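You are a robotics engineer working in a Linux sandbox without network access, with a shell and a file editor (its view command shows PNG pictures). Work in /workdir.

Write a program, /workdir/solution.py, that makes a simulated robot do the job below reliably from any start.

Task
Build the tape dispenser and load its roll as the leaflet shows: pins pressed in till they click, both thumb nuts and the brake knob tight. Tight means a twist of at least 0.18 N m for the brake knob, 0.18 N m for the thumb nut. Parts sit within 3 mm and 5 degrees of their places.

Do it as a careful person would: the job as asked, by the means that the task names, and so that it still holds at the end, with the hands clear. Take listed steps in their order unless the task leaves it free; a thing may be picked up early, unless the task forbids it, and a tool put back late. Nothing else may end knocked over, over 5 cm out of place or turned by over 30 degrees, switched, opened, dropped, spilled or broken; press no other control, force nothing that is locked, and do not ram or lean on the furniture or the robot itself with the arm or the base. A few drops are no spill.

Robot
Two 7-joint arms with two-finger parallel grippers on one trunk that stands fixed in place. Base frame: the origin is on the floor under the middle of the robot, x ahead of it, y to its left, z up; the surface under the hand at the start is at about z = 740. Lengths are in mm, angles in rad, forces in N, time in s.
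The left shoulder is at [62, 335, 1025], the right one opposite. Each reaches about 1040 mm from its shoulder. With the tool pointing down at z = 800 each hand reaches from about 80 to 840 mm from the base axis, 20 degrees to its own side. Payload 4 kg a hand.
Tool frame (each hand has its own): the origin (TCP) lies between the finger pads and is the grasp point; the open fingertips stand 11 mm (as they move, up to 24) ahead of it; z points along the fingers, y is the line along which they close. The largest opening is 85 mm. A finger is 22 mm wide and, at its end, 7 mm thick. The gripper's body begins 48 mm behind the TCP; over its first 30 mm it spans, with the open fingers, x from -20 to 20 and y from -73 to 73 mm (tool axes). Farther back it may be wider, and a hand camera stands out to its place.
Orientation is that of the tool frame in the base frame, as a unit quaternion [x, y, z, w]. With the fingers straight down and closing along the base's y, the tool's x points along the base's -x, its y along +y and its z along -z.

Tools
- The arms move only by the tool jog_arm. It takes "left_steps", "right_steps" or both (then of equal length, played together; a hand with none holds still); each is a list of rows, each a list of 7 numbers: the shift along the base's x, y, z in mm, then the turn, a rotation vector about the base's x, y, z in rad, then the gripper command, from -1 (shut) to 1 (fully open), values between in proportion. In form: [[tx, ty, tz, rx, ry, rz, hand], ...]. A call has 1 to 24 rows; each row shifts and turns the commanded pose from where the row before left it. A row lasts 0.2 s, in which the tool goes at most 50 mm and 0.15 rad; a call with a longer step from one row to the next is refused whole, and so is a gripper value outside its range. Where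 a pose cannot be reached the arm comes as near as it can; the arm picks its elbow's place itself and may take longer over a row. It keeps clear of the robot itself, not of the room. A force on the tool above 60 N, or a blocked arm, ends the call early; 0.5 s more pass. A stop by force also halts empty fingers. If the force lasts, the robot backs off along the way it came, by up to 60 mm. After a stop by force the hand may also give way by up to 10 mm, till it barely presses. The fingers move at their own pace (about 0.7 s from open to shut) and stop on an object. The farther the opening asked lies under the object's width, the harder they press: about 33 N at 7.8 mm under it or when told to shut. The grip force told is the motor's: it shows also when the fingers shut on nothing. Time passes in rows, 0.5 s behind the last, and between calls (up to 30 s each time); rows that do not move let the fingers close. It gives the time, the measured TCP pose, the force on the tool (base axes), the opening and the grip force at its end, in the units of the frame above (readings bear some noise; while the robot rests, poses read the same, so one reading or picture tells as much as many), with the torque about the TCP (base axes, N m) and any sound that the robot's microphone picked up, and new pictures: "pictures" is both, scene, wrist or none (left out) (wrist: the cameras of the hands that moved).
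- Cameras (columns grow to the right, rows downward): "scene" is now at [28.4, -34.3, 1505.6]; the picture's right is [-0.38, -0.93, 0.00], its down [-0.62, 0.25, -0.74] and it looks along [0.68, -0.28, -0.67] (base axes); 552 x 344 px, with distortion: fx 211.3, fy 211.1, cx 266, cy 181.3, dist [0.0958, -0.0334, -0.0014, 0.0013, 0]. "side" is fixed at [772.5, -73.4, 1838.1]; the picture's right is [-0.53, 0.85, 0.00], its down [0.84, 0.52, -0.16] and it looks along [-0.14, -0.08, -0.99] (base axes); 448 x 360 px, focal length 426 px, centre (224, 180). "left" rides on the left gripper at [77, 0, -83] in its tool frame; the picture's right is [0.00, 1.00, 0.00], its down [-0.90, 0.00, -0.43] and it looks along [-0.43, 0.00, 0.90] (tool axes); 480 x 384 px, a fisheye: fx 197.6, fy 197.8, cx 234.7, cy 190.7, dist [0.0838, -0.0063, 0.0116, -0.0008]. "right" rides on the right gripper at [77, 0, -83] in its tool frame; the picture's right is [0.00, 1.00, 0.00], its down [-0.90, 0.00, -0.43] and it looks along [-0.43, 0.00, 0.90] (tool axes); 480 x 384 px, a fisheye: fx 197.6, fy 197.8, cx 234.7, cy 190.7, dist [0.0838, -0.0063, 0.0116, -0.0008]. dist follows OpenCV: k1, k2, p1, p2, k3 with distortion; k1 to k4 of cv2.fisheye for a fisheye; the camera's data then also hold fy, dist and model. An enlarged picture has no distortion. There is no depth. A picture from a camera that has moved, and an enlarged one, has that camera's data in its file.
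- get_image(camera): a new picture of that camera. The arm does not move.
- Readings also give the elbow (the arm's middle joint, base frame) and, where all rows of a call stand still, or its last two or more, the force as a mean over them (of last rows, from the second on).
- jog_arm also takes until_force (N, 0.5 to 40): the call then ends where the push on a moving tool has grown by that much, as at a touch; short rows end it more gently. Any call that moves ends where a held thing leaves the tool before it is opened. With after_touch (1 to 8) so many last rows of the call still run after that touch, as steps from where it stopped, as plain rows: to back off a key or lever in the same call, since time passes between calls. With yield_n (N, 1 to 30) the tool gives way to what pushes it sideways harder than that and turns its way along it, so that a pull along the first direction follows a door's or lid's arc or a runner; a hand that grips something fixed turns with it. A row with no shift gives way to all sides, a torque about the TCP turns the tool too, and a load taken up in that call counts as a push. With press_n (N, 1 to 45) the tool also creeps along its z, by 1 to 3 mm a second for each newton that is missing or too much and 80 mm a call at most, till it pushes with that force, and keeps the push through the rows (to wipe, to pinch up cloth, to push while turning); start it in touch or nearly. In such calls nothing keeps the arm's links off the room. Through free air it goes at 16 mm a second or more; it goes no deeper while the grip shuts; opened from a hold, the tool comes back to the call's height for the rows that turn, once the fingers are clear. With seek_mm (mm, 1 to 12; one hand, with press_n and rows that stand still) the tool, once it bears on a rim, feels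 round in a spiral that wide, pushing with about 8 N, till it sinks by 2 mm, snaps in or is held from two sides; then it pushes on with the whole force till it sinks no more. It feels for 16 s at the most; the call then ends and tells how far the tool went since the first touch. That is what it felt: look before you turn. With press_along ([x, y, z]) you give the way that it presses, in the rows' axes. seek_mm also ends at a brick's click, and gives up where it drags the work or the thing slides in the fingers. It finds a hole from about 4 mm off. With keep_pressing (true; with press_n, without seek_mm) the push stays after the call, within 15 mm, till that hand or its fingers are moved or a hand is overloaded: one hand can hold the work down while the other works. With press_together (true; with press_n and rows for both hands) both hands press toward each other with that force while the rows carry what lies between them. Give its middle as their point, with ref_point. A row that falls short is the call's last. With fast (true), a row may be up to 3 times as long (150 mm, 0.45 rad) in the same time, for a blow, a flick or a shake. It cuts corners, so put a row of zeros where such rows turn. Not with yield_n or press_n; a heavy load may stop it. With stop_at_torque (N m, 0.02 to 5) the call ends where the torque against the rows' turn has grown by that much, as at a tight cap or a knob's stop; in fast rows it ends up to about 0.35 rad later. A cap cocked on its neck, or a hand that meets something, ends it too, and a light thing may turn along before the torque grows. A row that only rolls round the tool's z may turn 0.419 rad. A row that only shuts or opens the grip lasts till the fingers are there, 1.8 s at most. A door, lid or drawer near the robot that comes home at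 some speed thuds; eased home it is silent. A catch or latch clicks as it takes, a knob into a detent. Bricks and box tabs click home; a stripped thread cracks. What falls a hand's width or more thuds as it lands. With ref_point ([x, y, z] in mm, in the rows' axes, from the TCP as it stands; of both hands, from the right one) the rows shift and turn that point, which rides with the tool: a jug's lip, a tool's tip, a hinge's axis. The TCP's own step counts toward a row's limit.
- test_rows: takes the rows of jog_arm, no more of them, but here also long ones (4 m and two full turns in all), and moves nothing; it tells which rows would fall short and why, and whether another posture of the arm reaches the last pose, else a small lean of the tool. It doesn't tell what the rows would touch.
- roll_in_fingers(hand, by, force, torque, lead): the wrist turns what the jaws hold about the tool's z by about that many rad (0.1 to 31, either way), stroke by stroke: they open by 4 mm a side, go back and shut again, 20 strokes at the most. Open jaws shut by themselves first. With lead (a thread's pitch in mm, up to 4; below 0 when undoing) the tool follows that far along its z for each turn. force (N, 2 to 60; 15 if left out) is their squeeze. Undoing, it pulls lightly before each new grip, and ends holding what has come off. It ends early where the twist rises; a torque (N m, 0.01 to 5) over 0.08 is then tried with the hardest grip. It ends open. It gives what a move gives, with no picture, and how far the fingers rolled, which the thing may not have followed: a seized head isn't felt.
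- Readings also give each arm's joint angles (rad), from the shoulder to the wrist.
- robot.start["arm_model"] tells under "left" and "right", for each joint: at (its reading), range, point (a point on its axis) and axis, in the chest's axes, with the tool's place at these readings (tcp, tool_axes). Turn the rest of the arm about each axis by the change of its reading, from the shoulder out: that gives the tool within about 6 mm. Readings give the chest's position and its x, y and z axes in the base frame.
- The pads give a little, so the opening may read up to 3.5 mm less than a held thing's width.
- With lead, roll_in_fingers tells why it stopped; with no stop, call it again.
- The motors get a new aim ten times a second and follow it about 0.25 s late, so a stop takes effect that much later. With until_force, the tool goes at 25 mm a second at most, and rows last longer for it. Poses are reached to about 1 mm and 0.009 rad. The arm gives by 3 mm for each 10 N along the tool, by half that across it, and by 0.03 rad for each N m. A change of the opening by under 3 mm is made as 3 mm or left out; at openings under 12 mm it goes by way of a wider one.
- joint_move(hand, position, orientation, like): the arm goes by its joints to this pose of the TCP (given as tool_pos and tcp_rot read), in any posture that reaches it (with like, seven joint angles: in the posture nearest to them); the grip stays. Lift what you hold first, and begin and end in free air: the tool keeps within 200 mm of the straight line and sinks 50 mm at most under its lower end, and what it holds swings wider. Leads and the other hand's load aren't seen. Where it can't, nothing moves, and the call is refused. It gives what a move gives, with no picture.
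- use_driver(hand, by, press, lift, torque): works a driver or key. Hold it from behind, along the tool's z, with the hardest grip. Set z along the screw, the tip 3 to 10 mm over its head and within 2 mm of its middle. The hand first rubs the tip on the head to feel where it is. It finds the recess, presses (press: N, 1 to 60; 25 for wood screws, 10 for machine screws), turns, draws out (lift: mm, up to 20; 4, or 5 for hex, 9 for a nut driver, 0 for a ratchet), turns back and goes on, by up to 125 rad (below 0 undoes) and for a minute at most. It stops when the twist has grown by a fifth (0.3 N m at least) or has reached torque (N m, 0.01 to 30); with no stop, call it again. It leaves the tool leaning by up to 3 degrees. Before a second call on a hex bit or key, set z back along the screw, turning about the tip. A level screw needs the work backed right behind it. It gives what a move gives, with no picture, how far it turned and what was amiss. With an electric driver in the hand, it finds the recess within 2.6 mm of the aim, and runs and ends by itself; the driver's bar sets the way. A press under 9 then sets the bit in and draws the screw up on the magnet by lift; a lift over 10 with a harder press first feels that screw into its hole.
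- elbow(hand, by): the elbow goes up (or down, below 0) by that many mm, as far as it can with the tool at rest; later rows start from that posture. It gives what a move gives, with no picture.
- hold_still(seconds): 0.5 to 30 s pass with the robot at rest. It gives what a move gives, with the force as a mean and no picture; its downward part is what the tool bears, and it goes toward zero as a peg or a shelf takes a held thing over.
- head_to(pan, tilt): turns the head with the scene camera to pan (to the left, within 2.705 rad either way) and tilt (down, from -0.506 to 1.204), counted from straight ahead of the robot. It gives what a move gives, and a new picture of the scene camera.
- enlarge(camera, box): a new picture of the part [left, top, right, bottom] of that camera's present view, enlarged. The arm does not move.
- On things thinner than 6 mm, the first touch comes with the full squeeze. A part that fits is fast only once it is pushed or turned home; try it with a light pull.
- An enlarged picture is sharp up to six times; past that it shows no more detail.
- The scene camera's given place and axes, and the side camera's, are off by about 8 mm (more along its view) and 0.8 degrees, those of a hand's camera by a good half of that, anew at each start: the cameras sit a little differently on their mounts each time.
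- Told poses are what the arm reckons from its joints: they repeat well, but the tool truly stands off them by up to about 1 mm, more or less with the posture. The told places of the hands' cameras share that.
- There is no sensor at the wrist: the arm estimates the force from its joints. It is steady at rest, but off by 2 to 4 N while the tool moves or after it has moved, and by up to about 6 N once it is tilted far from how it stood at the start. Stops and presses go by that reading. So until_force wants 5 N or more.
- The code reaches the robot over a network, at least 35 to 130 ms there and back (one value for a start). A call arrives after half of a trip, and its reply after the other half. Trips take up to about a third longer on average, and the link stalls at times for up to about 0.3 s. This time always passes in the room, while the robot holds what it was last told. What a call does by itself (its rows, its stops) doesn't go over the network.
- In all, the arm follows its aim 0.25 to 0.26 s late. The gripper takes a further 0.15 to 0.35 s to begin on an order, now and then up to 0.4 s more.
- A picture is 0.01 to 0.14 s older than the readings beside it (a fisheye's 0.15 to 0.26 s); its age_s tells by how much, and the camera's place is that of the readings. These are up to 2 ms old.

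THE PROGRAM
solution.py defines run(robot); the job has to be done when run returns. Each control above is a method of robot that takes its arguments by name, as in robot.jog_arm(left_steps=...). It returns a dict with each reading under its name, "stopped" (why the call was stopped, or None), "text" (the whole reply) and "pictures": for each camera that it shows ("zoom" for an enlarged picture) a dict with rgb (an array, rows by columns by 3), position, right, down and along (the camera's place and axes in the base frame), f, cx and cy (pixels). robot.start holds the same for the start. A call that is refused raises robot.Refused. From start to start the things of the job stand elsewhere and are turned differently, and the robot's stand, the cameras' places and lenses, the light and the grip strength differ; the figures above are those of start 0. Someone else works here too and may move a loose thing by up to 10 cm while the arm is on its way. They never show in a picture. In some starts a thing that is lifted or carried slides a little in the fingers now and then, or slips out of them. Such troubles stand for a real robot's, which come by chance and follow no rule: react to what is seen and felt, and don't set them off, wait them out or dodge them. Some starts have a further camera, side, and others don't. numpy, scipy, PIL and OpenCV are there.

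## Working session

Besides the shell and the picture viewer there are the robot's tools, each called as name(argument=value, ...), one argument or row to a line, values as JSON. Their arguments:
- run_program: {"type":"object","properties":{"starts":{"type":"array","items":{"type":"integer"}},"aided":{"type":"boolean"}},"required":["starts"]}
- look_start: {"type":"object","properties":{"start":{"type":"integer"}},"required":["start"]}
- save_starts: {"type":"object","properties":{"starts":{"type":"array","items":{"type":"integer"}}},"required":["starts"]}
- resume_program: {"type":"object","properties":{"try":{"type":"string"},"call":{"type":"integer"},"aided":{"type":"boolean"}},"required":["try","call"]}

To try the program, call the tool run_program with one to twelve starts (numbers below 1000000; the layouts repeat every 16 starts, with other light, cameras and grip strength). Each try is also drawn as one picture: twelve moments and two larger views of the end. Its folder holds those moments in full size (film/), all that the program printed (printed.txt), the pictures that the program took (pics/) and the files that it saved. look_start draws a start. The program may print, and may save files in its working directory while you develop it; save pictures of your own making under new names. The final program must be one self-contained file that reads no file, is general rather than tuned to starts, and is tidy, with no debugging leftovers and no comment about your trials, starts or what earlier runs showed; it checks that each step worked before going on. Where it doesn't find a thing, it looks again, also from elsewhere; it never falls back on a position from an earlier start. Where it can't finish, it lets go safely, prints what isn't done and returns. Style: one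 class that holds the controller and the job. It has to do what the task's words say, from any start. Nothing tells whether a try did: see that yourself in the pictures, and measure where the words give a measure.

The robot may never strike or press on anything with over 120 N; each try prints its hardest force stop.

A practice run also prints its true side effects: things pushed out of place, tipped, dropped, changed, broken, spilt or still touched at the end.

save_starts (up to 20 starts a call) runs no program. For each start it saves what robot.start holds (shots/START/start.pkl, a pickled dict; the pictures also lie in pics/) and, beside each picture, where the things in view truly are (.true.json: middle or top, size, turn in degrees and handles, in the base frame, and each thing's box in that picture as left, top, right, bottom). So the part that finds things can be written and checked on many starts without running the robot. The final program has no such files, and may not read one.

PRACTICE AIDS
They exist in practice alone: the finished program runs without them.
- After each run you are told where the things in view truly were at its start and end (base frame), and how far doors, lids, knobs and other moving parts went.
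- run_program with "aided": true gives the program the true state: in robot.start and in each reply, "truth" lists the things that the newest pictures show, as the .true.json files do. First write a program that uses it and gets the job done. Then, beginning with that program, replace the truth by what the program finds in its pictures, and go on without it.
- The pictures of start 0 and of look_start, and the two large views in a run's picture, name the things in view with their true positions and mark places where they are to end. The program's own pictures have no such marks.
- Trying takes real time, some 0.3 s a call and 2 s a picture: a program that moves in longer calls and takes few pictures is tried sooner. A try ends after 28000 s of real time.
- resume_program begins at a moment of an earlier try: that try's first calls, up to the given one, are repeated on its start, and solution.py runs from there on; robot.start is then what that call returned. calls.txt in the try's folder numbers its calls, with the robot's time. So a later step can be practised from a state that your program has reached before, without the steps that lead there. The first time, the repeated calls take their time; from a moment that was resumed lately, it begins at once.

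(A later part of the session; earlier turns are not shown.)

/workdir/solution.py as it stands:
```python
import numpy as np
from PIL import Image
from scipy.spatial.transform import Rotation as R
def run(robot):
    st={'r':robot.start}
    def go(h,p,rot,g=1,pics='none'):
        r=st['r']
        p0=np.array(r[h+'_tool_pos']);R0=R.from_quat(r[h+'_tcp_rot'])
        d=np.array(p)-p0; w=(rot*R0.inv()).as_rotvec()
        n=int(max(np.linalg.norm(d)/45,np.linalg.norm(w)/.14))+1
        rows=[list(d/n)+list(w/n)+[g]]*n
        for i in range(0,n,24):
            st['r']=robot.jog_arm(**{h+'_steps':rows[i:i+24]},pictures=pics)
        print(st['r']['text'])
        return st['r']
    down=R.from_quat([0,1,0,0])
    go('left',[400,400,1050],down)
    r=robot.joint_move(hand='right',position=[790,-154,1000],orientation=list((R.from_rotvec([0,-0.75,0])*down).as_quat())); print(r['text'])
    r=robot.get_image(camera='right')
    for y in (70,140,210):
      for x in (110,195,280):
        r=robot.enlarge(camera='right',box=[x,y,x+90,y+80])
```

View /workdir/pics/leaf.png

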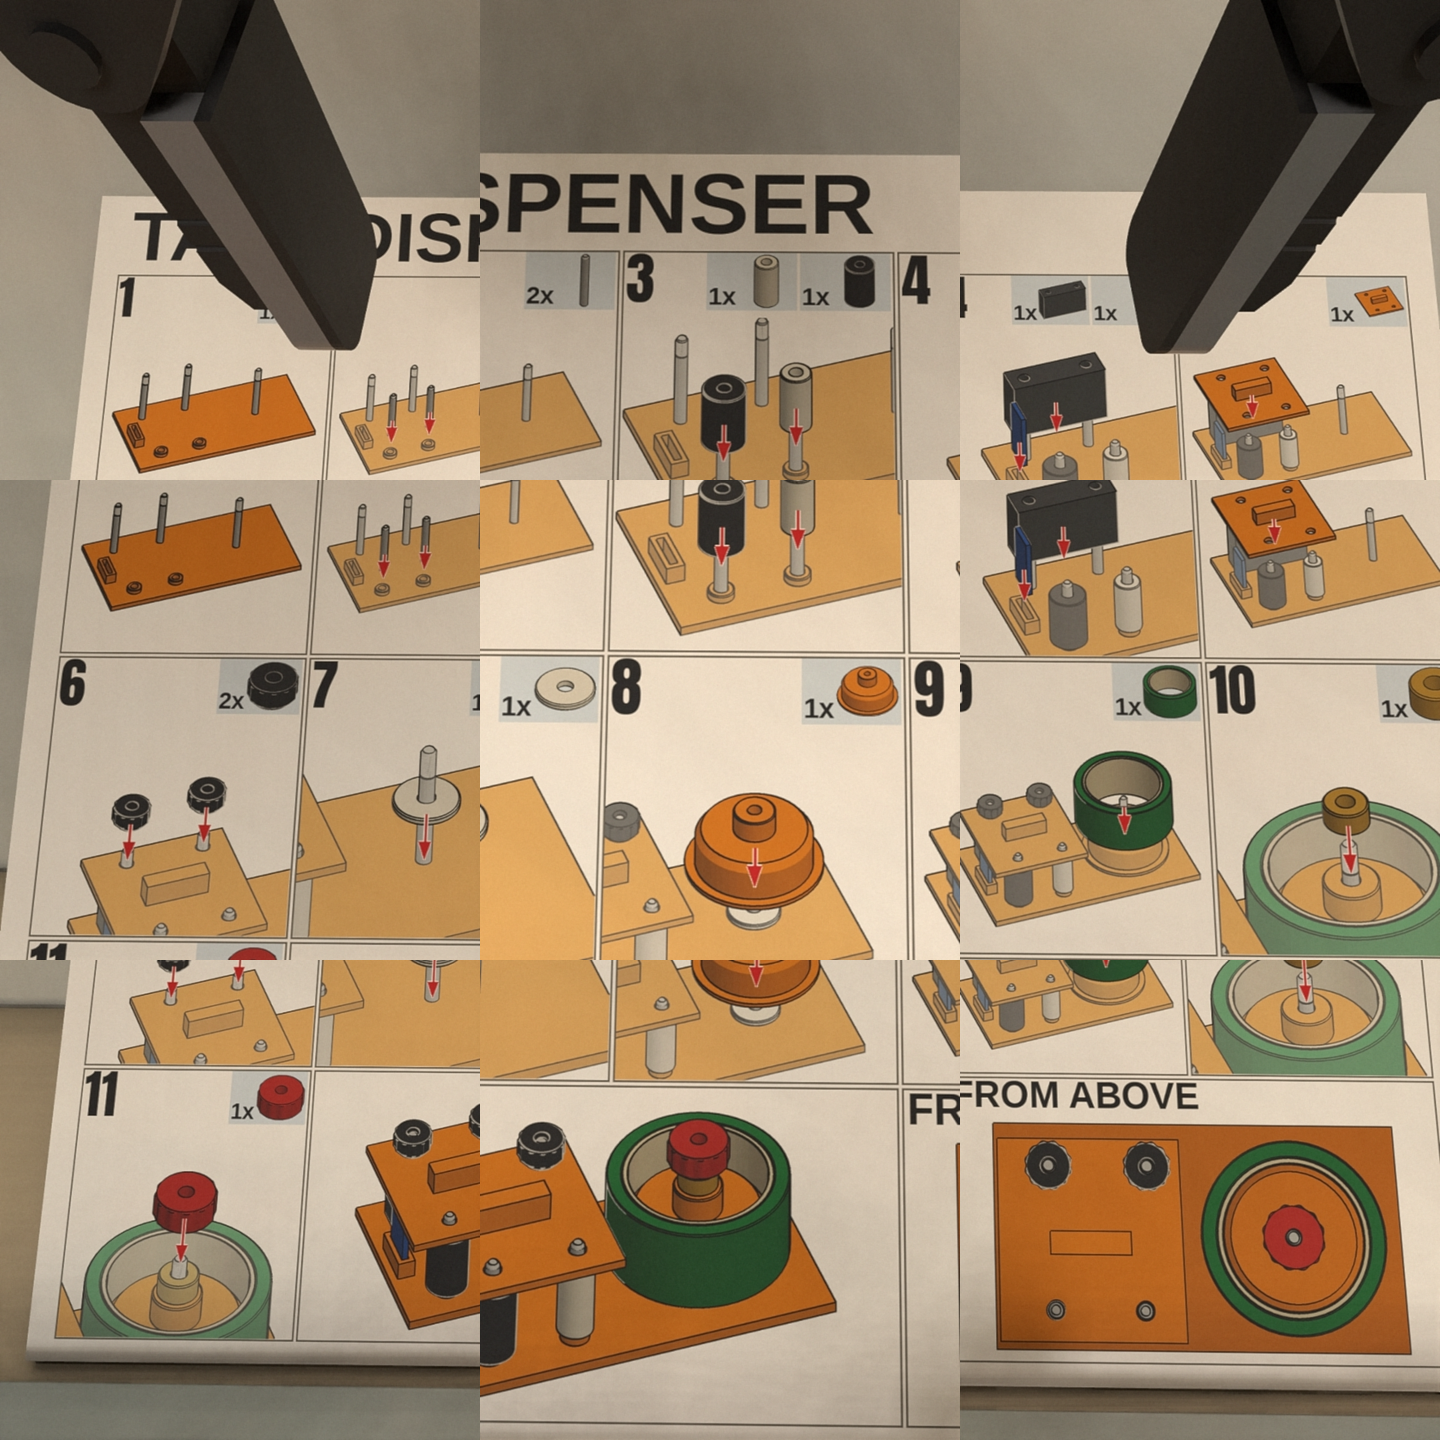

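```bash
cd /workdir; cat > tt.py <<'E'
import json,glob,pickle
def truth(s):
    d={}
    for f in sorted(glob.glob(f'shots/{s}/pics/*.true.json')):
        for t in json.load(open(f))['things']:
            d[(t['name'],tuple(t['centre']))]=t
    return [d[k] for k in sorted(d)]
if __name__=='__main__':
  for s in range(16):
    T=truth(s)
    b=[t for t in T if t['name']=='side plate'][0]['centre']
    o=f'{s} {b[:2]} '
    for t in T:
        n=t['name']
        if n in('side plate',) or 'board' in n: continue
        c=t['centre']
        if n in ('axle pin','tape wiper','brake washer'):
            k=(c[0]-b[0],c[1]-b[1])
            if k in((-90,200),(-90,260),(-90,330),(130,-200)): continue
        o+=f"{n.split()[-1] if n!='guide roller' and n!='pressure roller' else n[0]+'rol'}({c[0]-b[0]:.0f},{c[1]-b[1]:.0f}"
        if n in('hand grip','cheek plate'): o+=f",{t['yaw']:.0f}d"
        if t['tilt'] or t['foot_top_z'][0]!=752: o+=f" TILT{t['tilt']} {t['foot_top_z']}"
        o+=') '
    print(o,len(T))
E
python3 tt.py; python3 -c "
from PIL import Image
W=Image.new('RGB',(448*4,360*4))
for s in range(16):
    W.paste(Image.open(f'shots/{s}/pics/000_side.png'),(448*(s%4),360*(s//4)))
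W.save('pics/all_side.png')
"
```

```text
0 [650.0, -145.0] collar(159,-304) knob(38,-184) plate(120,384,174d) grol(-32,135) grip(-10,366,-113d) roll(-46,-372) prol(97,-71) hub(-128,-15) nut(80,-335) nut(100,-275)  16
1 [600.0, -45.0] collar(58,-257) knob(69,-153) plate(-87,430,88d TILT2 [751.0, 774.0]) grol(128,261) grip(-196,136,-80d TILT90 [740.0, 764.0]) roll(-76,-319) prol(87,110) hub(-163,-5 TILT12 [738.0, 803.0]) nut(-115,-212) nut(-32,-424)  16
2 [600.0, 55.0] collar(135,-413) knob(132,-73) plate(2,352,75d) grol(-86,102) grip(159,346,-19d) roll(-42,-373) prol(89,31) hub(-96,-192) nut(62,-327) nut(170,-324)  16
3 [600.0, -95.0] collar(-94,-275) knob(70,-169) plate(-141,48,55d) grol(63,228) grip(132,350,-134d) roll(-119,-377) prol(25,185) hub(162,-427) nut(66,-382) nut(87,-330)  16
4 [650.0, -95.0] collar(-13,-322) knob(106,84) plate(105,230,-90d) grol(-113,230) grip(-111,400,129d) roll(-156,-64 TILT13 [736.0, 813.0]) prol(2,215) hub(-114,-240) nut(29,-312) nut(160,-420)  16
5 [600.0, -45.0] collar(32,-359) knob(80,-149) plate(94,269,87d) grol(-35,347) grip(38,408,90d) roll(-82,-383) prol(-10,190) hub(-143,-129) nut(10,-257) nut(102,-381)  16
6 [600.0, 55.0] collar(125,-287) knob(131,-106) plate(6,371,66d) grol(-168,389 TILT90 [739.0, 762.0]) grip(-161,100,-35d TILT14 [740.0, 810.0]) roll(53,-438 TILT13 [739.0, 810.0]) prol(67,166) hub(-156,-113 TILT14 [736.0, 807.0]) nut(-50,-355) nut(-44,-423)  16
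7 [600.0, -45.0] collar(-134,-128) knob(62,-220) plate(48,352,119d) grol(-105,228) grip(-155,113,158d TILT15 [740.0, 812.0]) roll(-99,-338) prol(117,-5) hub(-29,-198) nut(-161,-224 TILT90 [734.0, 770.0]) nut(82,-386)  16
8 [600.0, -145.0] collar(-46,-229) knob(150,-106) plate(105,230,-90d) grol(-94,418) grip(108,388,-124d) roll(-164,-216 TILT11 [739.0, 807.0]) prol(2,221) hub(-143,-65) nut(22,-306) nut(111,-429)  16
9 [600.0, -45.0] collar(-31,-283) knob(5,-151) plate(75,256,89d) grol(166,270) grip(-7,454,142d TILT13 [740.0, 806.0]) roll(-123,-353) prol(148,-2) hub(-87,-191) nut(83,-414) nut(169,-442 TILT38 [735.0, 767.0])  16
10 [650.0, -45.0] collar(-60,-417) knob(154,-98) plate(83,305,-168d) grol(169,324) grip(-158,246,38d TILT15 [740.0, 811.0]) roll(19,-259) prol(6,141) hub(-141,-183) nut(101,-419) nut(120,-317)  16
11 [650.0, -45.0] collar(19,-340) knob(115,-127) plate(116,445,-154d TILT8 [740.0, 781.0]) grol(165,337) grip(-40,450,-118d TILT12 [740.0, 808.0]) roll(176,-311) prol(136,-18) hub(-135,-95) nut(-184,-287 TILT180 [740.0, 755.0]) nut(87,-429)  16
12 [600.0, 5.0] collar(-47,-443 TILT90 [740.0, 762.0]) knob(108,-83) plate(64,303,68d) grol(-115,158) grip(22,455,129d TILT12 [740.0, 807.0]) roll(-1,-338) prol(122,4) hub(-116,-188) nut(-153,-268 TILT62 [735.0, 770.0]) nut(-131,-381)  16
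13 [600.0, -45.0] collar(113,-401) knob(62,-160) plate(92,227,28d) grol(-50,170) grip(18,476,-173d TILT90 [740.0, 764.0]) roll(-56,-401) prol(122,97) hub(-161,-108 TILT12 [736.0, 806.0]) nut(78,-356) nut(125,-266)  16
14 [600.0, -95.0] collar(156,-398) knob(97,72) plate(111,272,169d) grol(-118,404) grip(50,404,44d) roll(26,-449 TILT11 [737.0, 809.0]) prol(66,144) hub(-136,-29) nut(-34,-350) nut(28,-260)  16
15 [650.0, 5.0] collar(50,-315) knob(24,143) plate(71,260,-178d) grol(-104,53) grip(-66,412,-162d) roll(-61,-384) prol(93,140) hub(-136,-97) nut(-16,-290) nut(121,-398)  16
```

View /workdir/pics/all_side.png

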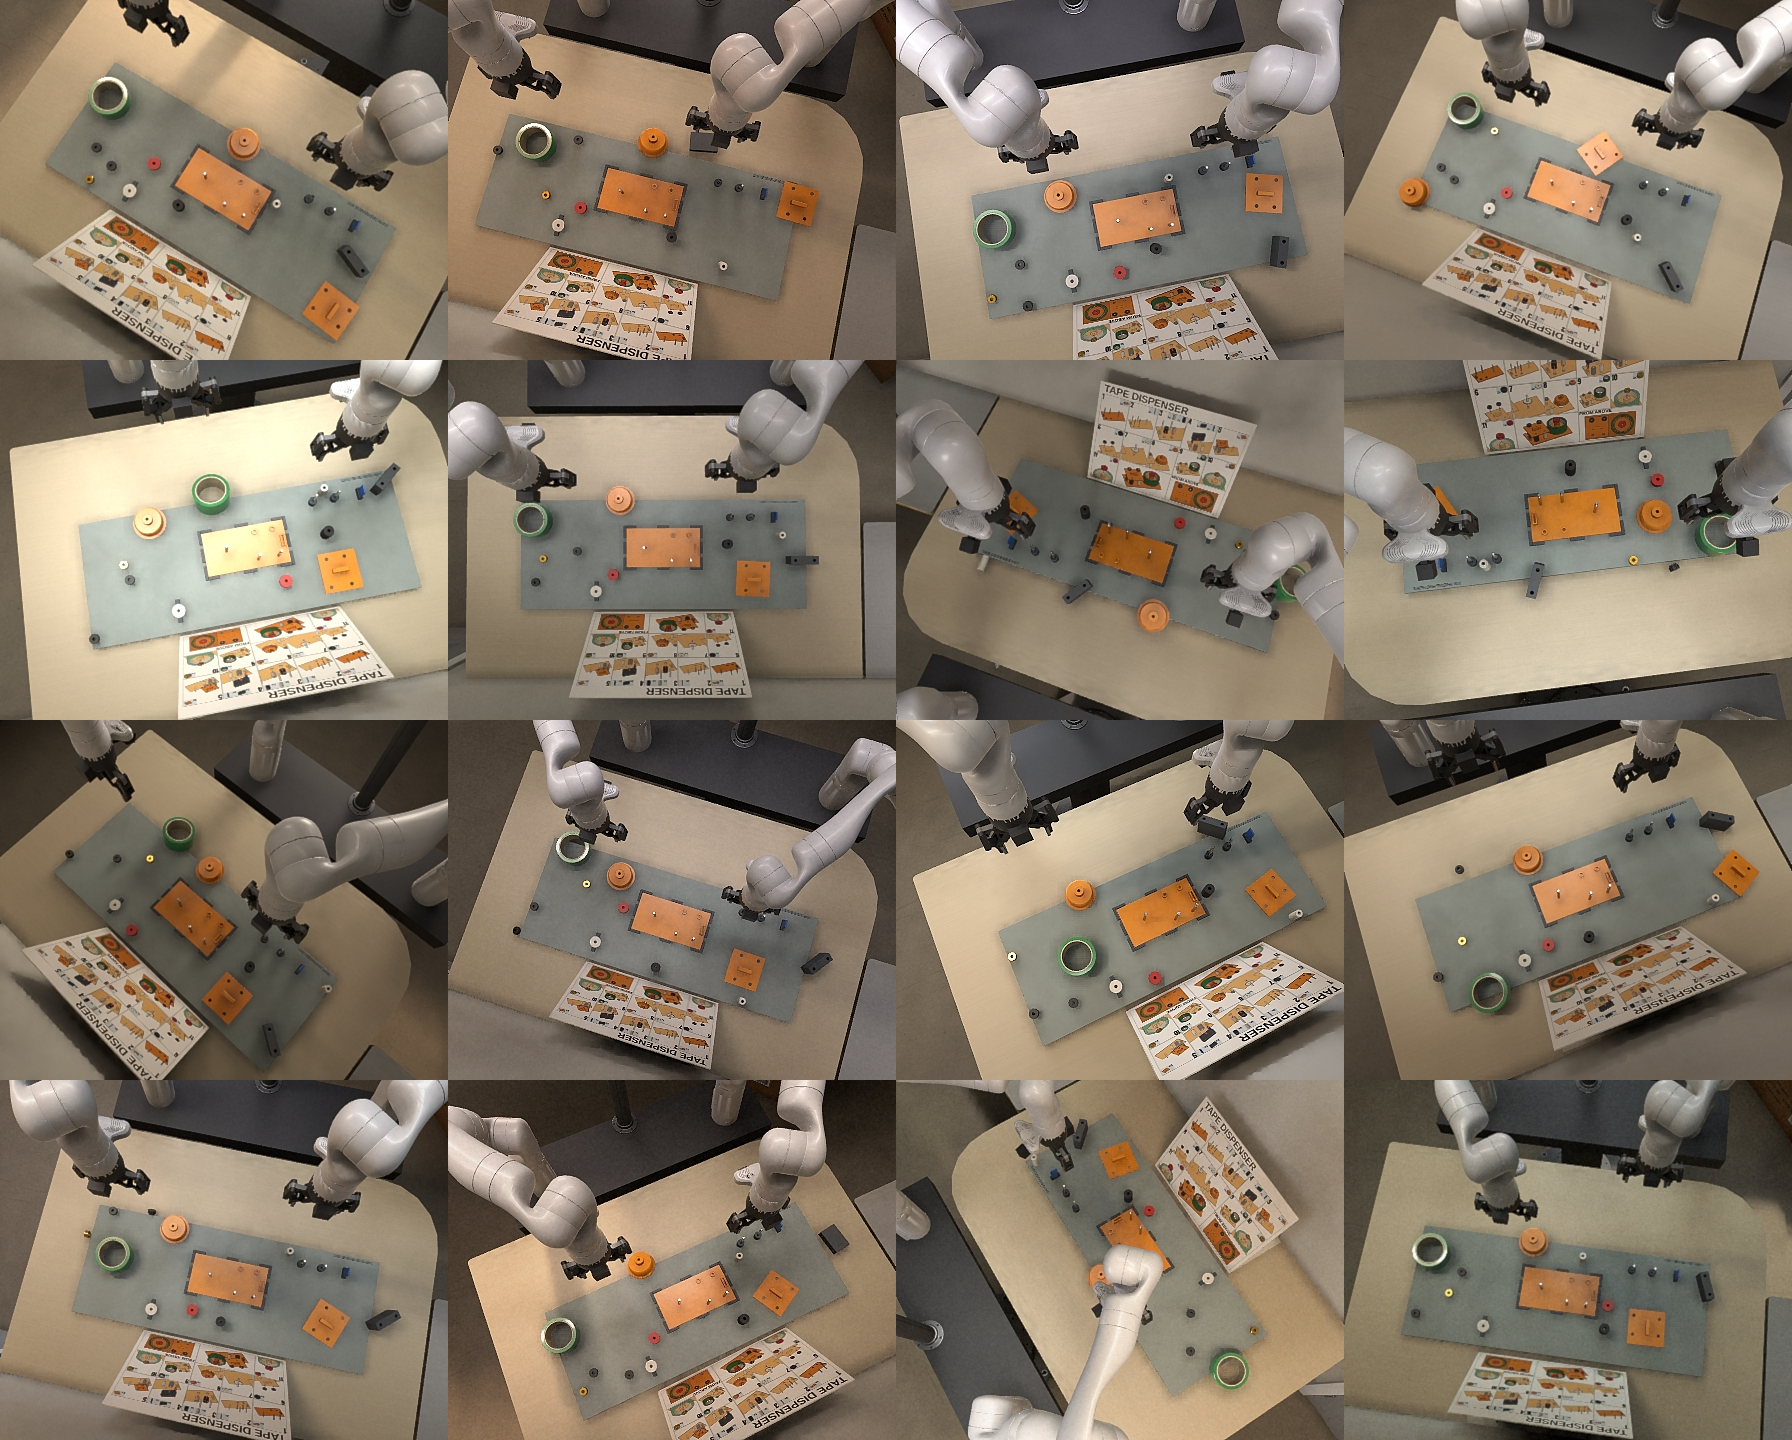

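```bash
cd /workdir; cat > base.py <<'E'
import numpy as np, cv2, pickle
from scipy.spatial.transform import Rotation as R
CAM=np.array([77.,0,-83])
def tool_rot(az,tilt=0.):
    """camera side (tool x) toward azimuth az; tilt>0 swings the fingertips toward the camera side"""
    c,s=np.cos(az),np.sin(az)
    M=np.array([[c,s,0],[s,-c,0],[0,0,-1.]])
    return M@R.from_rotvec([0,tilt,0]).as_matrix()
class Bot:
    def __init__(s,robot):
        s.robot=robot; s.r=robot.start; s.log=[]; s.g={'left':1,'right':1}
        s.lens={h:robot.start['pictures'].get(h) for h in('left','right')}
    def call(s,name,**k):
        r=getattr(s.robot,name)(**k)
        if 'left_tool_pos' in r: s.r=r
        s.log.append((name,k,r))
        return r
    def pose(s,h): return np.array(s.r[h+'_tool_pos']),R.from_quat(s.r[h+'_tcp_rot']).as_matrix()
    def az(s,h):
        p,M=s.pose(h); a=np.arctan2(M[0,1],-M[1,1])
        rad=np.arctan2(p[1]-(330 if h=='left' else -330),p[0]-60)
        j=s.r[h+'_joint angles'][6]
        e=rad-j
        return a+2*np.pi*np.round((e-a)/2/np.pi)
    def go(s,h,p,az=None,tilt=0,g=None,M=None,**k):
        if g is not None: s.g[h]=g
        p0,M0=s.pose(h); a0=s.az(h)
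        if az is None: az=a0
        M1=tool_rot(az,tilt) if M is None else M
        e0=R.from_matrix(tool_rot(a0).T@M0).as_rotvec(); e1=R.from_matrix(tool_rot(az).T@M1).as_rotvec()
        d=np.array(p)-p0
        n=int(max(np.linalg.norm(d)/45,np.hypot(az-a0,np.linalg.norm(e1-e0))/.13))+1
        rows=[];Mp=M0
        for i in range(1,n+1):
            t=i/n; Mi=tool_rot(a0+(az-a0)*t)@R.from_rotvec(e0+(e1-e0)*t).as_matrix()
            rows.append([float(x) for x in list(d/n)+list(R.from_matrix(Mi@Mp.T).as_rotvec())+[s.g[h]]]);Mp=Mi
        for i in range(0,n,24):
            r=s.call('jog_arm',**{h+'_steps':rows[i:i+24]},pictures='none',**k)
            if r['stopped']: print('STOP',r['stopped'])
        q,Mq=s.pose(h)
        print(h,'go',np.round(p,1),'err',np.round(q-p,1),np.round(R.from_matrix(Mq@M1.T).as_rotvec(),4),'az',round(az,2),'j',s.r[h+'_joint angles'])
        return r
    def zoom(s,h,P,rad,tag=None):
        p,M=s.pose(h); c=p+M@CAM
        A=M@np.array([[0,1,0],[-.9026,0,-.4305],[-.4305,0,.9026]]).T
        v=A.T@(np.array(P)-c); L=s.lens[h]
        K=np.array([[L['f'],0,L['cx']],[0,L['fy'],L['cy']],[0,0,1]])
        u=cv2.fisheye.projectPoints(v.reshape(1,1,3),np.zeros(3),np.zeros(3),K,np.array(L['dist']))[0].ravel()
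        w=max(rad/np.linalg.norm(v)*L['f'],36)
        box=[int(max(0,u[0]-w)),int(max(0,u[1]-w)),int(min(480,u[0]+w)),int(min(384,u[1]+w))]
        r=s.call('enlarge',camera=h,box=box); r['tag']=tag; r['hand']=h; r['toolpose']=(p,M)
        return r
    def look(s,h,P,az,tilt,off,dist,rad,tag=None):
        """off: angle of the line of sight from the tool's z, toward the fingers"""
        M=tool_rot(az,tilt); ray=M@np.array([-np.sin(off),0,np.cos(off)])
        s.go(h,np.array(P)-ray*dist-M@CAM,az,tilt); s.call('hold_still',seconds=0.5)
        return s.zoom(h,P,rad,tag)
    def save(s): pickle.dump(s.log,open('log.pkl','wb'))
E
cp base.py solution.py; cat >> solution.py <<'E'
def run(robot):
    b=Bot(robot); T={}
    for t in robot.start['truth']: T.setdefault(t['name'],np.array(t['centre']))
    print(list(T))
    b.go('left',[400,400,1050],az=-1.6)
    h='right'
    b.go(h,[500,-350,1000],az=1.6)
    P=T['side plate']
    for az in (2.0,0.4,-1.2):
        b.look(h,P-[0,0,30],az,0,0.35,330,130,'plate')
        for d in ([-30,85,-30],[-30,25,-30],[40,85,0],[40,25,0],[0,-55,0]):
            b.zoom(h,P+d,45,'plate')
    for n,rad in (('roll hub',55),('new tape roll',62),('brake knob',25),('thumb nut',20),('brake collar',20),('brake washer',28),('pressure roller',32),('guide roller',32)):
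        P=T[n]
        if P[0]<650:
            b.look(h,P,1.6,0,0.0,200,rad,n)
            b.look(h,P,1.6,-0.3,0.6,240,rad,n)
        else:
            b.look(h,P,0.3,0.3,0.3,170,rad,n)
            b.look(h,P,0.3,0.6,-0.25,200,rad,n)
    b.go(h,[400,-500,1050],az=1.0)
    h='left'
    for n,rad in (('axle pin',42),('tape wiper',38),('hand grip',55),('cheek plate',75)):
        P=T[n]
        b.look(h,P,-0.5,0.2,0.2,220,rad,n)
        b.look(h,P,-0.5,0.6,-0.25,220,rad,n)
    for g in (1,0,-1):
        b.go(h,[520,200,860],az=-0.5,g=g); b.call('hold_still',seconds=1.5)
        r=b.call('enlarge',camera=h,box=[130,150,340,340]); r['tag']='fing'; r['hand']=h; r['toolpose']=b.pose(h)
    b.save()
E
```

```text
(no output)
```

run_program(
  starts=[0],
  aided=true,
)

```text
start 0: the program ran to its end; ended at 84 s after 109 calls; force stops 0; side effects: none; picture: runs/004_start0/film.png
truly, at the start (base frame, mm): brake washer middle [780.0, -345.0, 762.0], turned -90.0 degrees; roll hub middle [522.0, -160.0, 774.0], turned 92.0 degrees; new tape roll middle [604.0, -517.0, 776.0], turned 60.0 degrees; brake collar middle [809.0, -449.0, 758.0], turned -43.0 degrees; pressure roller middle [747.0, -216.0, 774.0], turned -94.0 degrees; guide roller middle [618.0, -10.0, 774.0], turned -161.0 degrees; tape wiper middle [560.0, 185.0, 777.0], turned -90.0 degrees; hand grip middle [640.0, 221.0, 778.0], turned -113.0 degrees; cheek plate middle [770.0, 239.0, 762.0], turned 174.0 degrees; brake knob middle [688.0, -329.0, 761.0], turned -105.0 degrees; axle pin middle [560.0, 55.0, 785.0], turned -90.0 degrees; thumb nut middle [730.0, -480.0, 759.0], turned -165.0 degrees; axle pin middle [560.0, 115.0, 785.0], turned -90.0 degrees; thumb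 nut middle [750.0, -420.0, 759.0], turned -112.0 degrees; side plate middle [650.0, -145.0, 790.0], turned -90.0 degrees; tape dispenser kit board middle [670.0, -145.0, 756.0], turned -90.0 degrees
truly, at the end (base frame, mm): brake washer middle [780.0, -345.0, 762.0], turned -90.0 degrees; roll hub middle [522.0, -160.0, 774.0], turned 92.0 degrees; new tape roll middle [604.0, -517.0, 776.0], turned 60.0 degrees; brake collar middle [809.0, -449.0, 758.0], turned -43.0 degrees; pressure roller middle [747.0, -216.0, 774.0], turned -94.0 degrees; guide roller middle [618.0, -10.0, 774.0], turned -161.0 degrees; tape wiper middle [560.0, 185.0, 777.0], turned -90.0 degrees; hand grip middle [640.0, 221.0, 778.0], turned -113.0 degrees; cheek plate middle [770.0, 239.0, 762.0], turned 174.0 degrees; brake knob middle [688.0, -329.0, 761.0], turned -105.0 degrees; axle pin middle [560.0, 55.0, 785.0], turned -90.0 degrees; thumb nut middle [730.0, -480.0, 759.0], turned -165.0 degrees; axle pin middle [560.0, 115.0, 785.0], turned -90.0 degrees; thumb nut middle [750.0, -420.0, 759.0], turned -112.0 degrees; side plate middle [650.0, -145.0, 790.0], turned -90.0 degrees; tape dispenser kit board middle [670.0, -145.0, 756.0], turned -90.0 degrees
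.117, 1.655, -1.18, 2.044, -3.065]
right go [ 733.2 -359.5  830. ] err [-235.7  -27.4  154.3] [-0.3282  0.1231  1.6537] az 0.3 j [0.592, 1.246, 2.115, 1.658, -1.18, 2.042, -3.061]
right go [ 620.5 -394.3  782. ] err [-122.9    7.5  201.2] [-0.6323  0.265   1.6075] az 0.3 j [0.592, 1.248, 2.114, 1.662, -1.182, 2.039, -3.061]
right go [ 700.2 -230.5  842. ] err [-202.8 -156.4  140.6] [-0.3252  0.1133  1.6431] az 0.3 j [0.588, 1.246, 2.11, 1.665, -1.185, 2.04, -3.067]
right go [ 587.5 -265.3  794. ] err [ -91.2 -121.   187.3] [-0.6279  0.2567  1.5965] az 0.3 j [0.592, 1.248, 2.11, 1.67, -1.185, 2.039, -3.063]
right go [620.2 -87.  891. ] err [-123.4 -298.5   89.2] [ 0.0019 -0.0327  0.3622] az 1.6 j [0.586, 1.258, 2.121, 1.672, -1.194, 2.053, -3.06]
right go [615.4  79.9 866.6] err [-119.4 -463.   112.2] [0.2926 0.0236 0.3671] az 1.6 j [0.599, 1.262, 2.126, 1.688, -1.196, 2.046, -3.058]
right go [ 400 -500 1050] err [ 93.9 114.  -69.6] [-0.0136 -0.0358  0.9477] az 1.0 j [0.593, 1.258, 2.129, 1.691, -1.189, 2.046, -3.061]
left go [508.2  83.3 908.4] err [0.6 1.3 0. ] [0.0006 0.0056 0.0025] az -0.5 j [0.588, 0.485, 0.133, 1.716, -0.099, 0.75, 0.089]
left go [400.3 142.2 818.2] err [10.1 -6.4  7.9] [0.0159 0.0314 0.0032] az -0.5 j [0.342, 0.49, -0.213, 2.527, -0.236, -0.447, 0.237]
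left go [508.2 213.3 900.4] err [-0.2  0.1  0.4] [-0.0018  0.0019 -0.0039] az -0.5 j [0.241, 0.408, 0.04, 1.881, -0.124, 0.667, 0.387]
left go [400.3 272.2 810.2] err [ 21.5 -11.3  18. ] [0.0365 0.0687 0.0018] az -0.5 j [-0.571, 0.559, -0.728, 2.531, -0.374, -0.321, 0.892]
left go [588.2 249.3 901.4] err [-0.4  1.   0.2] [ 0.0069  0.0038 -0.0032] az -0.5 j [0.185, 0.546, 0.12, 1.632, -0.194, 0.796, 0.539]
left go [480.3 308.2 811.2] err [ 0.7 -0.5  0.6] [-0.0014 -0.0007  0.0047] az -0.5 j [-0.81, 0.763, -0.813, 2.402, -0.367, -0.332, 1.154]
left go [718.2 267.3 885.4] err [-0.9  1.2 -0.8] [ 0.0031 -0.0014  0.0006] az -0.5 j [0.103, 0.836, 0.108, 1.122, -0.195, 1.014, 0.55]
left go [610.3 326.2 795.2] err [ 0.1 -0.7  1.2] [ 0.0049 -0.001  -0.0022] az -0.5 j [-0.599, 0.829, -0.588, 1.988, -0.424, -0.044, 1.206]
left go [520 200 860] err [0.2 0.2 0.4] [-0.0015 -0.0058  0.0052] az -0.5 j [0.422, 0.6, 0.23, 1.682, -0.169, 0.874, 0.37]
left go [520 200 860] err [ 0.1 -0.9 -0.5] [ 0.0025  0.0097 -0.003 ] az -0.5 j [0.422, 0.609, 0.227, 1.665, -0.166, 0.895, 0.374]
left go [520 200 860] err [-0.4  1.   0.2] [-0.0034 -0.0053  0.0071] az -0.5 j [0.419, 0.599, 0.227, 1.684, -0.169, 0.873, 0.374]
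```

```bash
cd /workdir; head -12 runs/004_start0/printed.txt; ls runs/004_start0; python3 -c "
import pickle
L=pickle.load(open('runs/004_start0/log.pkl','rb'))
for n,k,r in L[1:8]: print(n,[l for l in r['text'].split('\n') if 'reach' in l or 'allow' in l])
"
```

```text
['brake washer', 'roll hub', 'new tape roll', 'brake collar', 'pressure roller', 'guide roller', 'tape wiper', 'hand grip', 'cheek plate', 'brake knob', 'axle pin', 'thumb nut', 'side plate', 'tape dispenser kit board']
left go [ 400  400 1050] err [-0.8 -0.7  0.5] [-0.0043 -0.0014 -0.0019] az -1.6 j [-0.129, 0.101, 0.091, 1.738, -0.014, 1.302, 1.824]
right go [ 500 -350 1000] err [ -7.5 -16.7  10.2] [-0.0014 -0.0043  0.4433] az 1.6 j [0.644, 1.18, 2.107, 1.602, -1.112, 2.047, -3.06]
right go [ 635.  -112.1  987. ] err [-141.8 -252.9   22.6] [ 0.0034 -0.0022  0.046 ] az 2.0 j [0.646, 1.18, 2.105, 1.6, -1.114, 2.047, -3.063]
right go [ 683.3 -130.9  987. ] err [-190.1 -234.2   22.6] [ 9.000e-04 -4.400e-03  1.646e+00] az 0.4 j [0.646, 1.18, 2.105, 1.6, -1.114, 2.047, -3.063]
right go [ 663.1 -178.7  987. ] err [-171.2 -187.    21.5] [ 1.7800e-02 -1.1000e-03 -3.0471e+00] az -1.2 j [0.651, 1.182, 2.11, 1.616, -1.115, 2.04, -3.063]
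right go [ 524.2 -237.   891. ] err [ -33.  -127.1  115.3] [-0.0027 -0.0086  0.4361] az 1.6 j [0.656, 1.185, 2.11, 1.623, -1.115, 2.039, -3.063]
right go [519.4 -70.1 866.6] err [ -28.1 -291.8  137.9] [0.2905 0.0655 0.434 ] az 1.6 j [0.656, 1.199, 2.122, 1.628, -1.124, 2.051, -3.058]
right go [ 606.2 -594.   893. ] err [-108.3  214.9  102.5] [-0.0083 -0.0144  0.4072] az 1.6 j [0.607, 1.223, 2.115, 1.625, -1.157, 2.049, -3.06]
right go [ 601.4 -427.1  868.6] err [-102.    45.9  124.2] [0.2802 0.0455 0.3985] az 1.6 j [0.607, 1.229, 2.115, 1.635, -1.166, 2.04, -3.065]
right go [ 641.2 -343.5  829. ] err [-141.9  -37.5  162.4] [-0.3372  0.1277  1.6795] az 0.3 j [0.609, 1.23, 2.114, 1.637, -1.168, 2.039, -3.065]
right go [ 528.5 -378.3  781. ] err [-30.3  -3.5 209.2] [-0.64    0.2688  1.6246] az 0.3 j [0.602, 1.243, 2.126, 1.644, -1.173, 2.049, -3.061]
calls.txt
film
film.png
log.pkl
pics
printed.txt
solution.py
jog_arm ['right hand out of reach, approached as far as the arm can: row 9 (row 9: joint 6, 7 at its end (1 is at the shoulder); short by 3.0 mm and 0.052 rad)', "right joints allow a turn about the tool's z of: [0.0, -6.283]"]
jog_arm ['right hand out of reach, approached as far as the arm can: row 1 (row 1: joint 6, 7 at its end (1 is at the shoulder); short by 40.0 mm and 0.017 rad)', "right joints allow a turn about the tool's z of: [0.0, -6.283]"]
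hold_still []
enlarge []
enlarge []
enlarge []
enlarge []
```

```bash
cd /workdir; cat > kin.py <<'E'
import numpy as np, pickle
from scipy.spatial.transform import Rotation as R
def fk(m,q):
    M=np.eye(3); t=np.zeros(3); pts=[];ax=[]
    for i in range(7):
        p=np.array(m['point'][i]); a=np.array(m['axis'][i]); a=a/np.linalg.norm(a)
        pts.append(M@p+t); ax.append(M@a)
        Q=R.from_rotvec(a*(q[i]-m['at'][i])).as_matrix()
        t=t+M@(p-Q@p); M=M@Q
    return M@np.array(m['tcp'])+t, M@np.array(m['tool_axes']).T,np.array(pts),np.array(ax)
if __name__=='__main__':
    np.set_printoptions(precision=3,suppress=True,linewidth=150)
    L=pickle.load(open('runs/004_start0/log.pkl','rb'))
    st=pickle.load(open('shots/0/start.pkl','rb'))
    for n,k,r in L[-24:]:
        if n=='jog_arm':
            h='left'
            p,M,_,_=fk(st['arm_model'][h],r[h+'_joint angles'])
            print(p+r['chest position']-r[h+'_tool_pos'],R.from_matrix(M@R.from_quat(r[h+'_tcp_rot']).as_matrix().T).as_rotvec())
    for s in (0,5):
      st=pickle.load(open(f'shots/{s}/start.pkl','rb'))
      for h in('left','right'):
        p,M,pts,ax=fk(st['arm_model'][h],np.zeros(7)); print(h,p,M.ravel()); print(np.c_[pts,ax].round(2).tolist())
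    for s in range(16):
      st=pickle.load(open(f'shots/{s}/start.pkl','rb')); print(s,st['left_joint angles'],st['right_joint angles'],st['chest position'])
E
python3 kin.py
```

```text
[-0.283  0.77  -0.367] [0.001 0.002 0.001]
[-0.321 -0.374  0.12 ] [-0.003 -0.     0.001]
[ 0.276  0.613 -0.086] [0.    0.    0.002]
[-0.191  0.251  0.382] [0.    0.001 0.001]
[ 0.399  0.928 -0.098] [-0.001  0.001  0.   ]
[ 0.124  0.383 -0.085] [-0.     0.001  0.002]
[ 0.335 -0.269  0.529] [-0.001 -0.001 -0.   ]
[ 0.132 -0.23   0.011] [ 0.     0.001 -0.003]
left [  60.051  328.636 1044.619] [-1. -0.  0.  0. -1. -0.  0. -0.  1.]
[[60.0, 330.0, -128.4, 0.0, 0.0, -1.0], [60.03, 335.37, 0.0, -0.0, 1.0, 0.0], [60.05, 341.77, 210.32, 0.0, 0.0, 1.0], [60.03, 335.33, 420.72, 0.0, 1.0, -0.0], [60.05, 328.95, 629.19, 0.0, -0.0, 1.0], [60.02, 328.78, 735.12, 0.0, 1.0, 0.0], [60.02, 328.66, 902.62, 0.0, -0.0, 1.0]]
right [  59.893 -328.59  1044.651] [-1. -0.  0.  0. -1. -0.  0. -0.  1.]
[[60.0, -330.0, -128.4, 0.0, 0.0, 1.0], [60.02, -335.4, -0.0, 0.0, 1.0, 0.0], [59.94, -341.74, 210.36, 0.0, 0.0, -1.0], [59.93, -335.31, 420.74, 0.0, 1.0, 0.0], [59.88, -328.97, 629.18, 0.0, 0.0, -1.0], [59.89, -328.8, 735.15, 0.0, 1.0, 0.0], [59.92, -328.63, 902.65, -0.0, 0.0, -1.0]]
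left [  59.929  328.635 1044.659] [-1.  0. -0. -0. -1.  0. -0.  0.  1.]
[[60.0, 330.0, -128.4, 0.0, 0.0, -1.0], [59.96, 335.33, 0.0, 0.0, 1.0, 0.0], [59.96, 341.77, 210.4, -0.0, 0.0, 1.0], [59.99, 335.41, 420.81, -0.0, 1.0, -0.0], [60.04, 329.02, 629.21, -0.0, -0.0, 1.0], [59.97, 328.83, 735.16, -0.0, 1.0, -0.0], [59.95, 328.67, 902.66, -0.0, 0.0, 1.0]]
right [  59.911 -328.72  1044.641] [-1.  0.  0. -0. -1. -0.  0. -0.  1.]
[[60.0, -330.0, -128.4, 0.0, 0.0, 1.0], [60.02, -335.38, 0.0, 0.0, 1.0, 0.0], [60.01, -341.79, 210.34, 0.0, 0.0, -1.0], [60.01, -335.44, 420.72, -0.0, 1.0, 0.0], [60.01, -329.1, 629.17, -0.0, 0.0, -1.0], [59.97, -328.97, 735.14, -0.0, 1.0, 0.0], [59.95, -328.77, 902.64, -0.0, 0.0, -1.0]]
0 [0.415, 0.651, -0.291, 0.899, 0.176, 1.611, 2.499] [0.677, 0.578, 1.438, 1.578, -0.576, 1.491, -2.356] [-0.0, 0.1, 1024.8]
1 [0.12, 0.401, -0.586, 1.463, 0.223, 1.347, 2.419] [-0.761, 0.583, -1.45, 1.508, 0.578, 1.555, 2.466] [0.2, -0.1, 1024.7]
2 [-0.307, 0.407, -0.785, 1.398, 0.283, 1.454, 2.674] [0.084, 0.382, -0.607, 1.468, 0.22, 1.361, 2.438] [-0.0, 0.2, 1024.9]
3 [0.38, 0.417, -0.298, 1.389, 0.124, 1.354, 2.461] [-0.607, 0.586, -1.323, 1.477, 0.565, 1.515, 2.438] [-0.0, -0.1, 1024.9]
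4 [0.049, 0.602, -0.67, 1.262, 0.365, 1.398, 2.449] [-0.394, 0.319, -1.037, 1.527, 0.276, 1.452, 2.487] [0.0, -0.1, 1024.7]
5 [0.12, 0.353, -0.529, 1.463, 0.178, 1.374, 2.485] [-0.738, 0.6, -1.445, 1.52, 0.595, 1.539, 2.44] [-0.0, 0.1, 1024.7]
6 [-0.721, 0.436, -1.22, 1.489, 0.408, 1.499, 2.642] [-0.237, 0.571, -0.873, 1.48, 0.443, 1.297, 2.464] [-0.2, 0.0, 1024.6]
7 [-0.202, 0.454, -0.735, 1.384, 0.3, 1.419, 2.615] [-0.635, 0.531, -1.307, 1.419, 0.51, 1.569, 2.51] [0.1, -0.1, 1024.7]
8 [0.401, 0.625, -0.271, 0.883, 0.155, 1.651, 2.532] [0.415, 0.609, 1.206, 1.335, -0.564, 1.562, -2.417] [-0.1, 0.0, 1024.8]
9 [0.0, 0.579, -0.684, 1.312, 0.361, 1.372, 2.47] [-0.644, 0.565, -1.344, 1.456, 0.55, 1.546, 2.466] [-0.0, 0.1, 1024.8]
10 [0.089, 0.606, -0.59, 1.306, 0.333, 1.328, 2.464] [-0.731, 0.529, -1.384, 1.45, 0.518, 1.581, 2.525] [-0.0, -0.0, 1024.7]
11 [-0.159, 0.602, -0.859, 1.41, 0.457, 1.333, 2.423] [-0.272, 0.272, -0.859, 1.475, 0.206, 1.487, 2.555] [0.0, -0.0, 1024.7]
12 [-0.033, 0.302, -0.635, 1.48, 0.18, 1.417, 2.534] [-0.611, 0.555, -1.309, 1.435, 0.534, 1.55, 2.475] [0.0, -0.0, 1024.7]
13 [0.094, 0.555, -0.525, 1.302, 0.274, 1.356, 2.531] [-0.482, 0.543, -1.15, 1.442, 0.494, 1.471, 2.48] [-0.0, 0.1, 1024.9]
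14 [-0.082, 0.55, -0.723, 1.372, 0.361, 1.353, 2.498] [-0.658, 0.661, -1.412, 1.564, 0.656, 1.48, 2.358] [-0.1, 0.1, 1024.9]
15 [-0.108, 0.246, -0.648, 1.468, 0.148, 1.478, 2.602] [0.038, 0.565, -0.627, 1.278, 0.326, 1.398, 2.496] [0.1, 0.0, 1024.8]
```

```bash
cd /workdir; python3 - <<'E'
s=open('base.py').read()
s=s.replace("e=rad-j\n","e=rad-j if h=='left' else rad+j\n")
s=s.replace("    def save(s)","""    def home(s,h,p,az=0.):
        r=s.call('joint_move',hand=h,position=list(p),orientation=list(R.from_matrix(tool_rot(az)).as_quat()),like=[0,.3,0,1.6,0,1.2,0])
        print(h,'home',r[h+'_tool_pos'],r[h+'_joint angles'],r['time'])
    def save(s)""")
open('base.py','w').write(s)
E
cp base.py solution.py; cat >> solution.py <<'E'
def run(robot):
    b=Bot(robot); T={}
    for t in robot.start['truth']: T.setdefault(t['name'],np.array(t['centre']))
    b.home('left',[400,400,1050])
    h='right'
    b.home(h,[450,-350,1050])
    P=T['side plate']
    for az in (2.0,0.4,-1.2):
        b.look(h,P-[0,0,30],az,0,0.35,330,130,'plate')
        for d in ([-30,85,-30],[-30,25,-30],[40,85,0],[40,25,0],[0,-55,0]):
            b.zoom(h,P+d,45,'plate')
    for n,rad in (('roll hub',55),('new tape roll',62),('brake knob',25),('thumb nut',20),('brake collar',20),('brake washer',28),('pressure roller',32),('guide roller',32)):
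        P=T[n]
        if P[0]<650:
            b.look(h,P,1.6,0,0.0,200,rad,n)
            b.look(h,P,1.6,-0.3,0.6,240,rad,n)
        else:
            b.look(h,P,0.3,0.3,0.3,180,rad,n)
            b.look(h,P,0.3,0.6,-0.25,200,rad,n)
    b.go(h,[500,-200,950],az=0)
    def step(d):
        p0,M0=b.pose(h)
        r=b.call('jog_arm',right_steps=[list(d)+[1]],pictures='none'); p1,M1=b.pose(h)
        r=b.call('hold_still',seconds=1.0); p2,M2=b.pose(h)
        print(d,(p1-p0).round(1),(p2-p0).round(1),R.from_matrix(M2@M0.T).as_rotvec().round(4),p2)
    for d in [[0]*6]*2+[[.3,0,0,0,0,0]]*6+[[-.3,0,0,0,0,0]]*6+[[0,1,0,0,0,0]]*3+[[0,-1,0,0,0,0]]*3+[[0,0,-5,0,0,0]]*3+[[0,0,5,0,0,0]]*3: step(d)
    b.save()
E
```

```text
(no output)
```

run_program(
  starts=[0],
  aided=true,
)

```text
start 0: the program ran to its end; ended at 146 s after 127 calls; force stops 0; side effects: none; picture: runs/005_start0/film.png
truly, at the start (base frame, mm): brake washer middle [780.0, -345.0, 762.0], turned -90.0 degrees; roll hub middle [522.0, -160.0, 774.0], turned 92.0 degrees; new tape roll middle [604.0, -517.0, 776.0], turned 60.0 degrees; brake collar middle [809.0, -449.0, 758.0], turned -43.0 degrees; pressure roller middle [747.0, -216.0, 774.0], turned -94.0 degrees; guide roller middle [618.0, -10.0, 774.0], turned -161.0 degrees; tape wiper middle [560.0, 185.0, 777.0], turned -90.0 degrees; hand grip middle [640.0, 221.0, 778.0], turned -113.0 degrees; cheek plate middle [770.0, 239.0, 762.0], turned 174.0 degrees; brake knob middle [688.0, -329.0, 761.0], turned -105.0 degrees; axle pin middle [560.0, 55.0, 785.0], turned -90.0 degrees; thumb nut middle [730.0, -480.0, 759.0], turned -165.0 degrees; axle pin middle [560.0, 115.0, 785.0], turned -90.0 degrees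; thumb nut middle [750.0, -420.0, 759.0], turned -112.0 degrees; side plate middle [650.0, -145.0, 790.0], turned -90.0 degrees; tape dispenser kit board middle [670.0, -145.0, 756.0], turned -90.0 degrees
truly, at the end (base frame, mm): brake washer middle [780.0, -345.0, 762.0], turned -90.0 degrees; roll hub middle [522.0, -160.0, 774.0], turned 92.0 degrees; new tape roll middle [619.0, -602.0, 772.0], turned 5.0 degrees; brake collar middle [809.0, -449.0, 758.0], turned -43.0 degrees; pressure roller middle [747.0, -216.0, 774.0], turned -94.0 degrees; guide roller middle [618.0, -10.0, 774.0], turned -161.0 degrees; tape wiper middle [560.0, 185.0, 777.0], turned -90.0 degrees; hand grip middle [640.0, 221.0, 778.0], turned -113.0 degrees; cheek plate middle [770.0, 239.0, 762.0], turned 174.0 degrees; brake knob middle [688.0, -329.0, 761.0], turned -105.0 degrees; axle pin middle [560.0, 55.0, 785.0], turned -90.0 degrees; thumb nut middle [730.0, -480.0, 759.0], turned -165.0 degrees; axle pin middle [560.0, 115.0, 785.0], turned -90.0 degrees; thumb nut middle [750.0, -420.0, 759.0], turned -112.0 degrees; side plate middle [650.0, -146.0, 790.0], turned -90.0 degrees; tape dispenser kit board middle [670.0, -145.0, 756.0], turned -90.0 degrees
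8  0.0019] az 1.6 j [0.155, 0.916, -0.592, 1.056, 0.476, 1.29, 0.918]
right go [615.4  79.9 866.6] err [ -0.2 -25.8   3.2] [ 0.0432 -0.0021 -0.0002] az 1.6 j [0.686, 1.354, -0.393, 0.063, 0.599, 1.885, 0.937]
right go [ 500 -200  950] err [-0.6 -0.3  0.6] [0.004 0.002 0.   ] az 0 j [0.168, 0.45, -0.166, 1.606, 0.077, 1.093, -0.354]
[0, 0, 0, 0, 0, 0] [ 0.3  1.3 -0.1] [ 0.3  1.3 -0.1] [0. 0. 0.] [ 499.7 -199.   950.5]
[0, 0, 0, 0, 0, 0] [0. 0. 0.] [-0.1  0.   0. ] [0. 0. 0.] [ 499.6 -199.   950.5]
[0.3, 0, 0, 0, 0, 0] [0.1 0.  0. ] [0.1 0.  0. ] [0. 0. 0.] [ 499.7 -199.   950.5]
[0.3, 0, 0, 0, 0, 0] [0. 0. 0.] [0. 0. 0.] [0. 0. 0.] [ 499.7 -199.   950.5]
[0.3, 0, 0, 0, 0, 0] [ 1.  -0.6 -0.1] [ 1.  -0.5 -0.1] [0. 0. 0.] [ 500.7 -199.5  950.4]
[0.3, 0, 0, 0, 0, 0] [0. 0. 0.] [0. 0. 0.] [0. 0. 0.] [ 500.7 -199.5  950.4]
[0.3, 0, 0, 0, 0, 0] [0. 0. 0.] [0. 0. 0.] [0. 0. 0.] [ 500.7 -199.5  950.4]
[0.3, 0, 0, 0, 0, 0] [0. 0. 0.] [0. 0. 0.] [0. 0. 0.] [ 500.7 -199.5  950.4]
[-0.3, 0, 0, 0, 0, 0] [0. 0. 0.] [0. 0. 0.] [0. 0. 0.] [ 500.7 -199.5  950.4]
[-0.3, 0, 0, 0, 0, 0] [0. 0. 0.] [0. 0. 0.] [0. 0. 0.] [ 500.7 -199.5  950.4]
[-0.3, 0, 0, 0, 0, 0] [0. 0. 0.] [0. 0. 0.] [0. 0. 0.] [ 500.7 -199.5  950.4]
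[-0.3, 0, 0, 0, 0, 0] [0. 0. 0.] [0. 0. 0.] [0. 0. 0.] [ 500.7 -199.5  950.4]
[-0.3, 0, 0, 0, 0, 0] [-1.1  0.5  0.2] [-1.1  0.5  0.1] [0. 0. 0.] [ 499.6 -199.   950.5]
[-0.3, 0, 0, 0, 0, 0] [0. 0. 0.] [0. 0. 0.] [0. 0. 0.] [ 499.6 -199.   950.5]
[0, 1, 0, 0, 0, 0] [-0.2  0.7  0. ] [ 0.1  0.2 -0.1] [0. 0. 0.] [ 499.7 -198.8  950.4]
[0, 1, 0, 0, 0, 0] [-0.2  1.8  0.2] [-0.2  1.7  0.4] [0. 0. 0.] [ 499.5 -197.1  950.8]
[0, 1, 0, 0, 0, 0] [0.2 0.8 0.2] [0.3 0.8 0.1] [0. 0. 0.] [ 499.8 -196.3  950.9]
[0, -1, 0, 0, 0, 0] [-0.3 -0.9 -0.3] [-0.3 -0.8 -0.3] [0. 0. 0.] [ 499.5 -197.1  950.6]
[0, -1, 0, 0, 0, 0] [-0.4 -1.1  0. ] [-0.4 -1.   0. ] [0. 0. 0.] [ 499.1 -198.1  950.6]
[0, -1, 0, 0, 0, 0] [ 0.6 -1.6 -0.2] [ 0.6 -1.5  0. ] [0. 0. 0.] [ 499.7 -199.6  950.6]
[0, 0, -5, 0, 0, 0] [ 0.  -0.1 -5.5] [ 0.2  0.  -5.1] [0. 0. 0.] [ 499.9 -199.6  945.5]
[0, 0, -5, 0, 0, 0] [-0.7  0.7 -5.4] [-0.4  0.3 -5.2] [0. 0. 0.] [ 499.5 -199.3  940.3]
[0, 0, -5, 0, 0, 0] [ 0.1 -0.3 -5.4] [ 0.1 -0.3 -5.2] [0. 0. 0.] [ 499.6 -199.6  935.1]
[0, 0, 5, 0, 0, 0] [0.2 0.5 5.3] [0.1 0.4 5. ] [0. 0. 0.] [ 499.7 -199.2  940.1]
[0, 0, 5, 0, 0, 0] [-0.3 -0.2  5.3] [-0.3 -0.2  5.3] [0. 0. 0.] [ 499.4 -199.4  945.4]
[0, 0, 5, 0, 0, 0] [ 0.1 -0.1  5.3] [-0.1 -0.2  4.9] [0. 0. 0.] [ 499.3 -199.6  950.3]
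```

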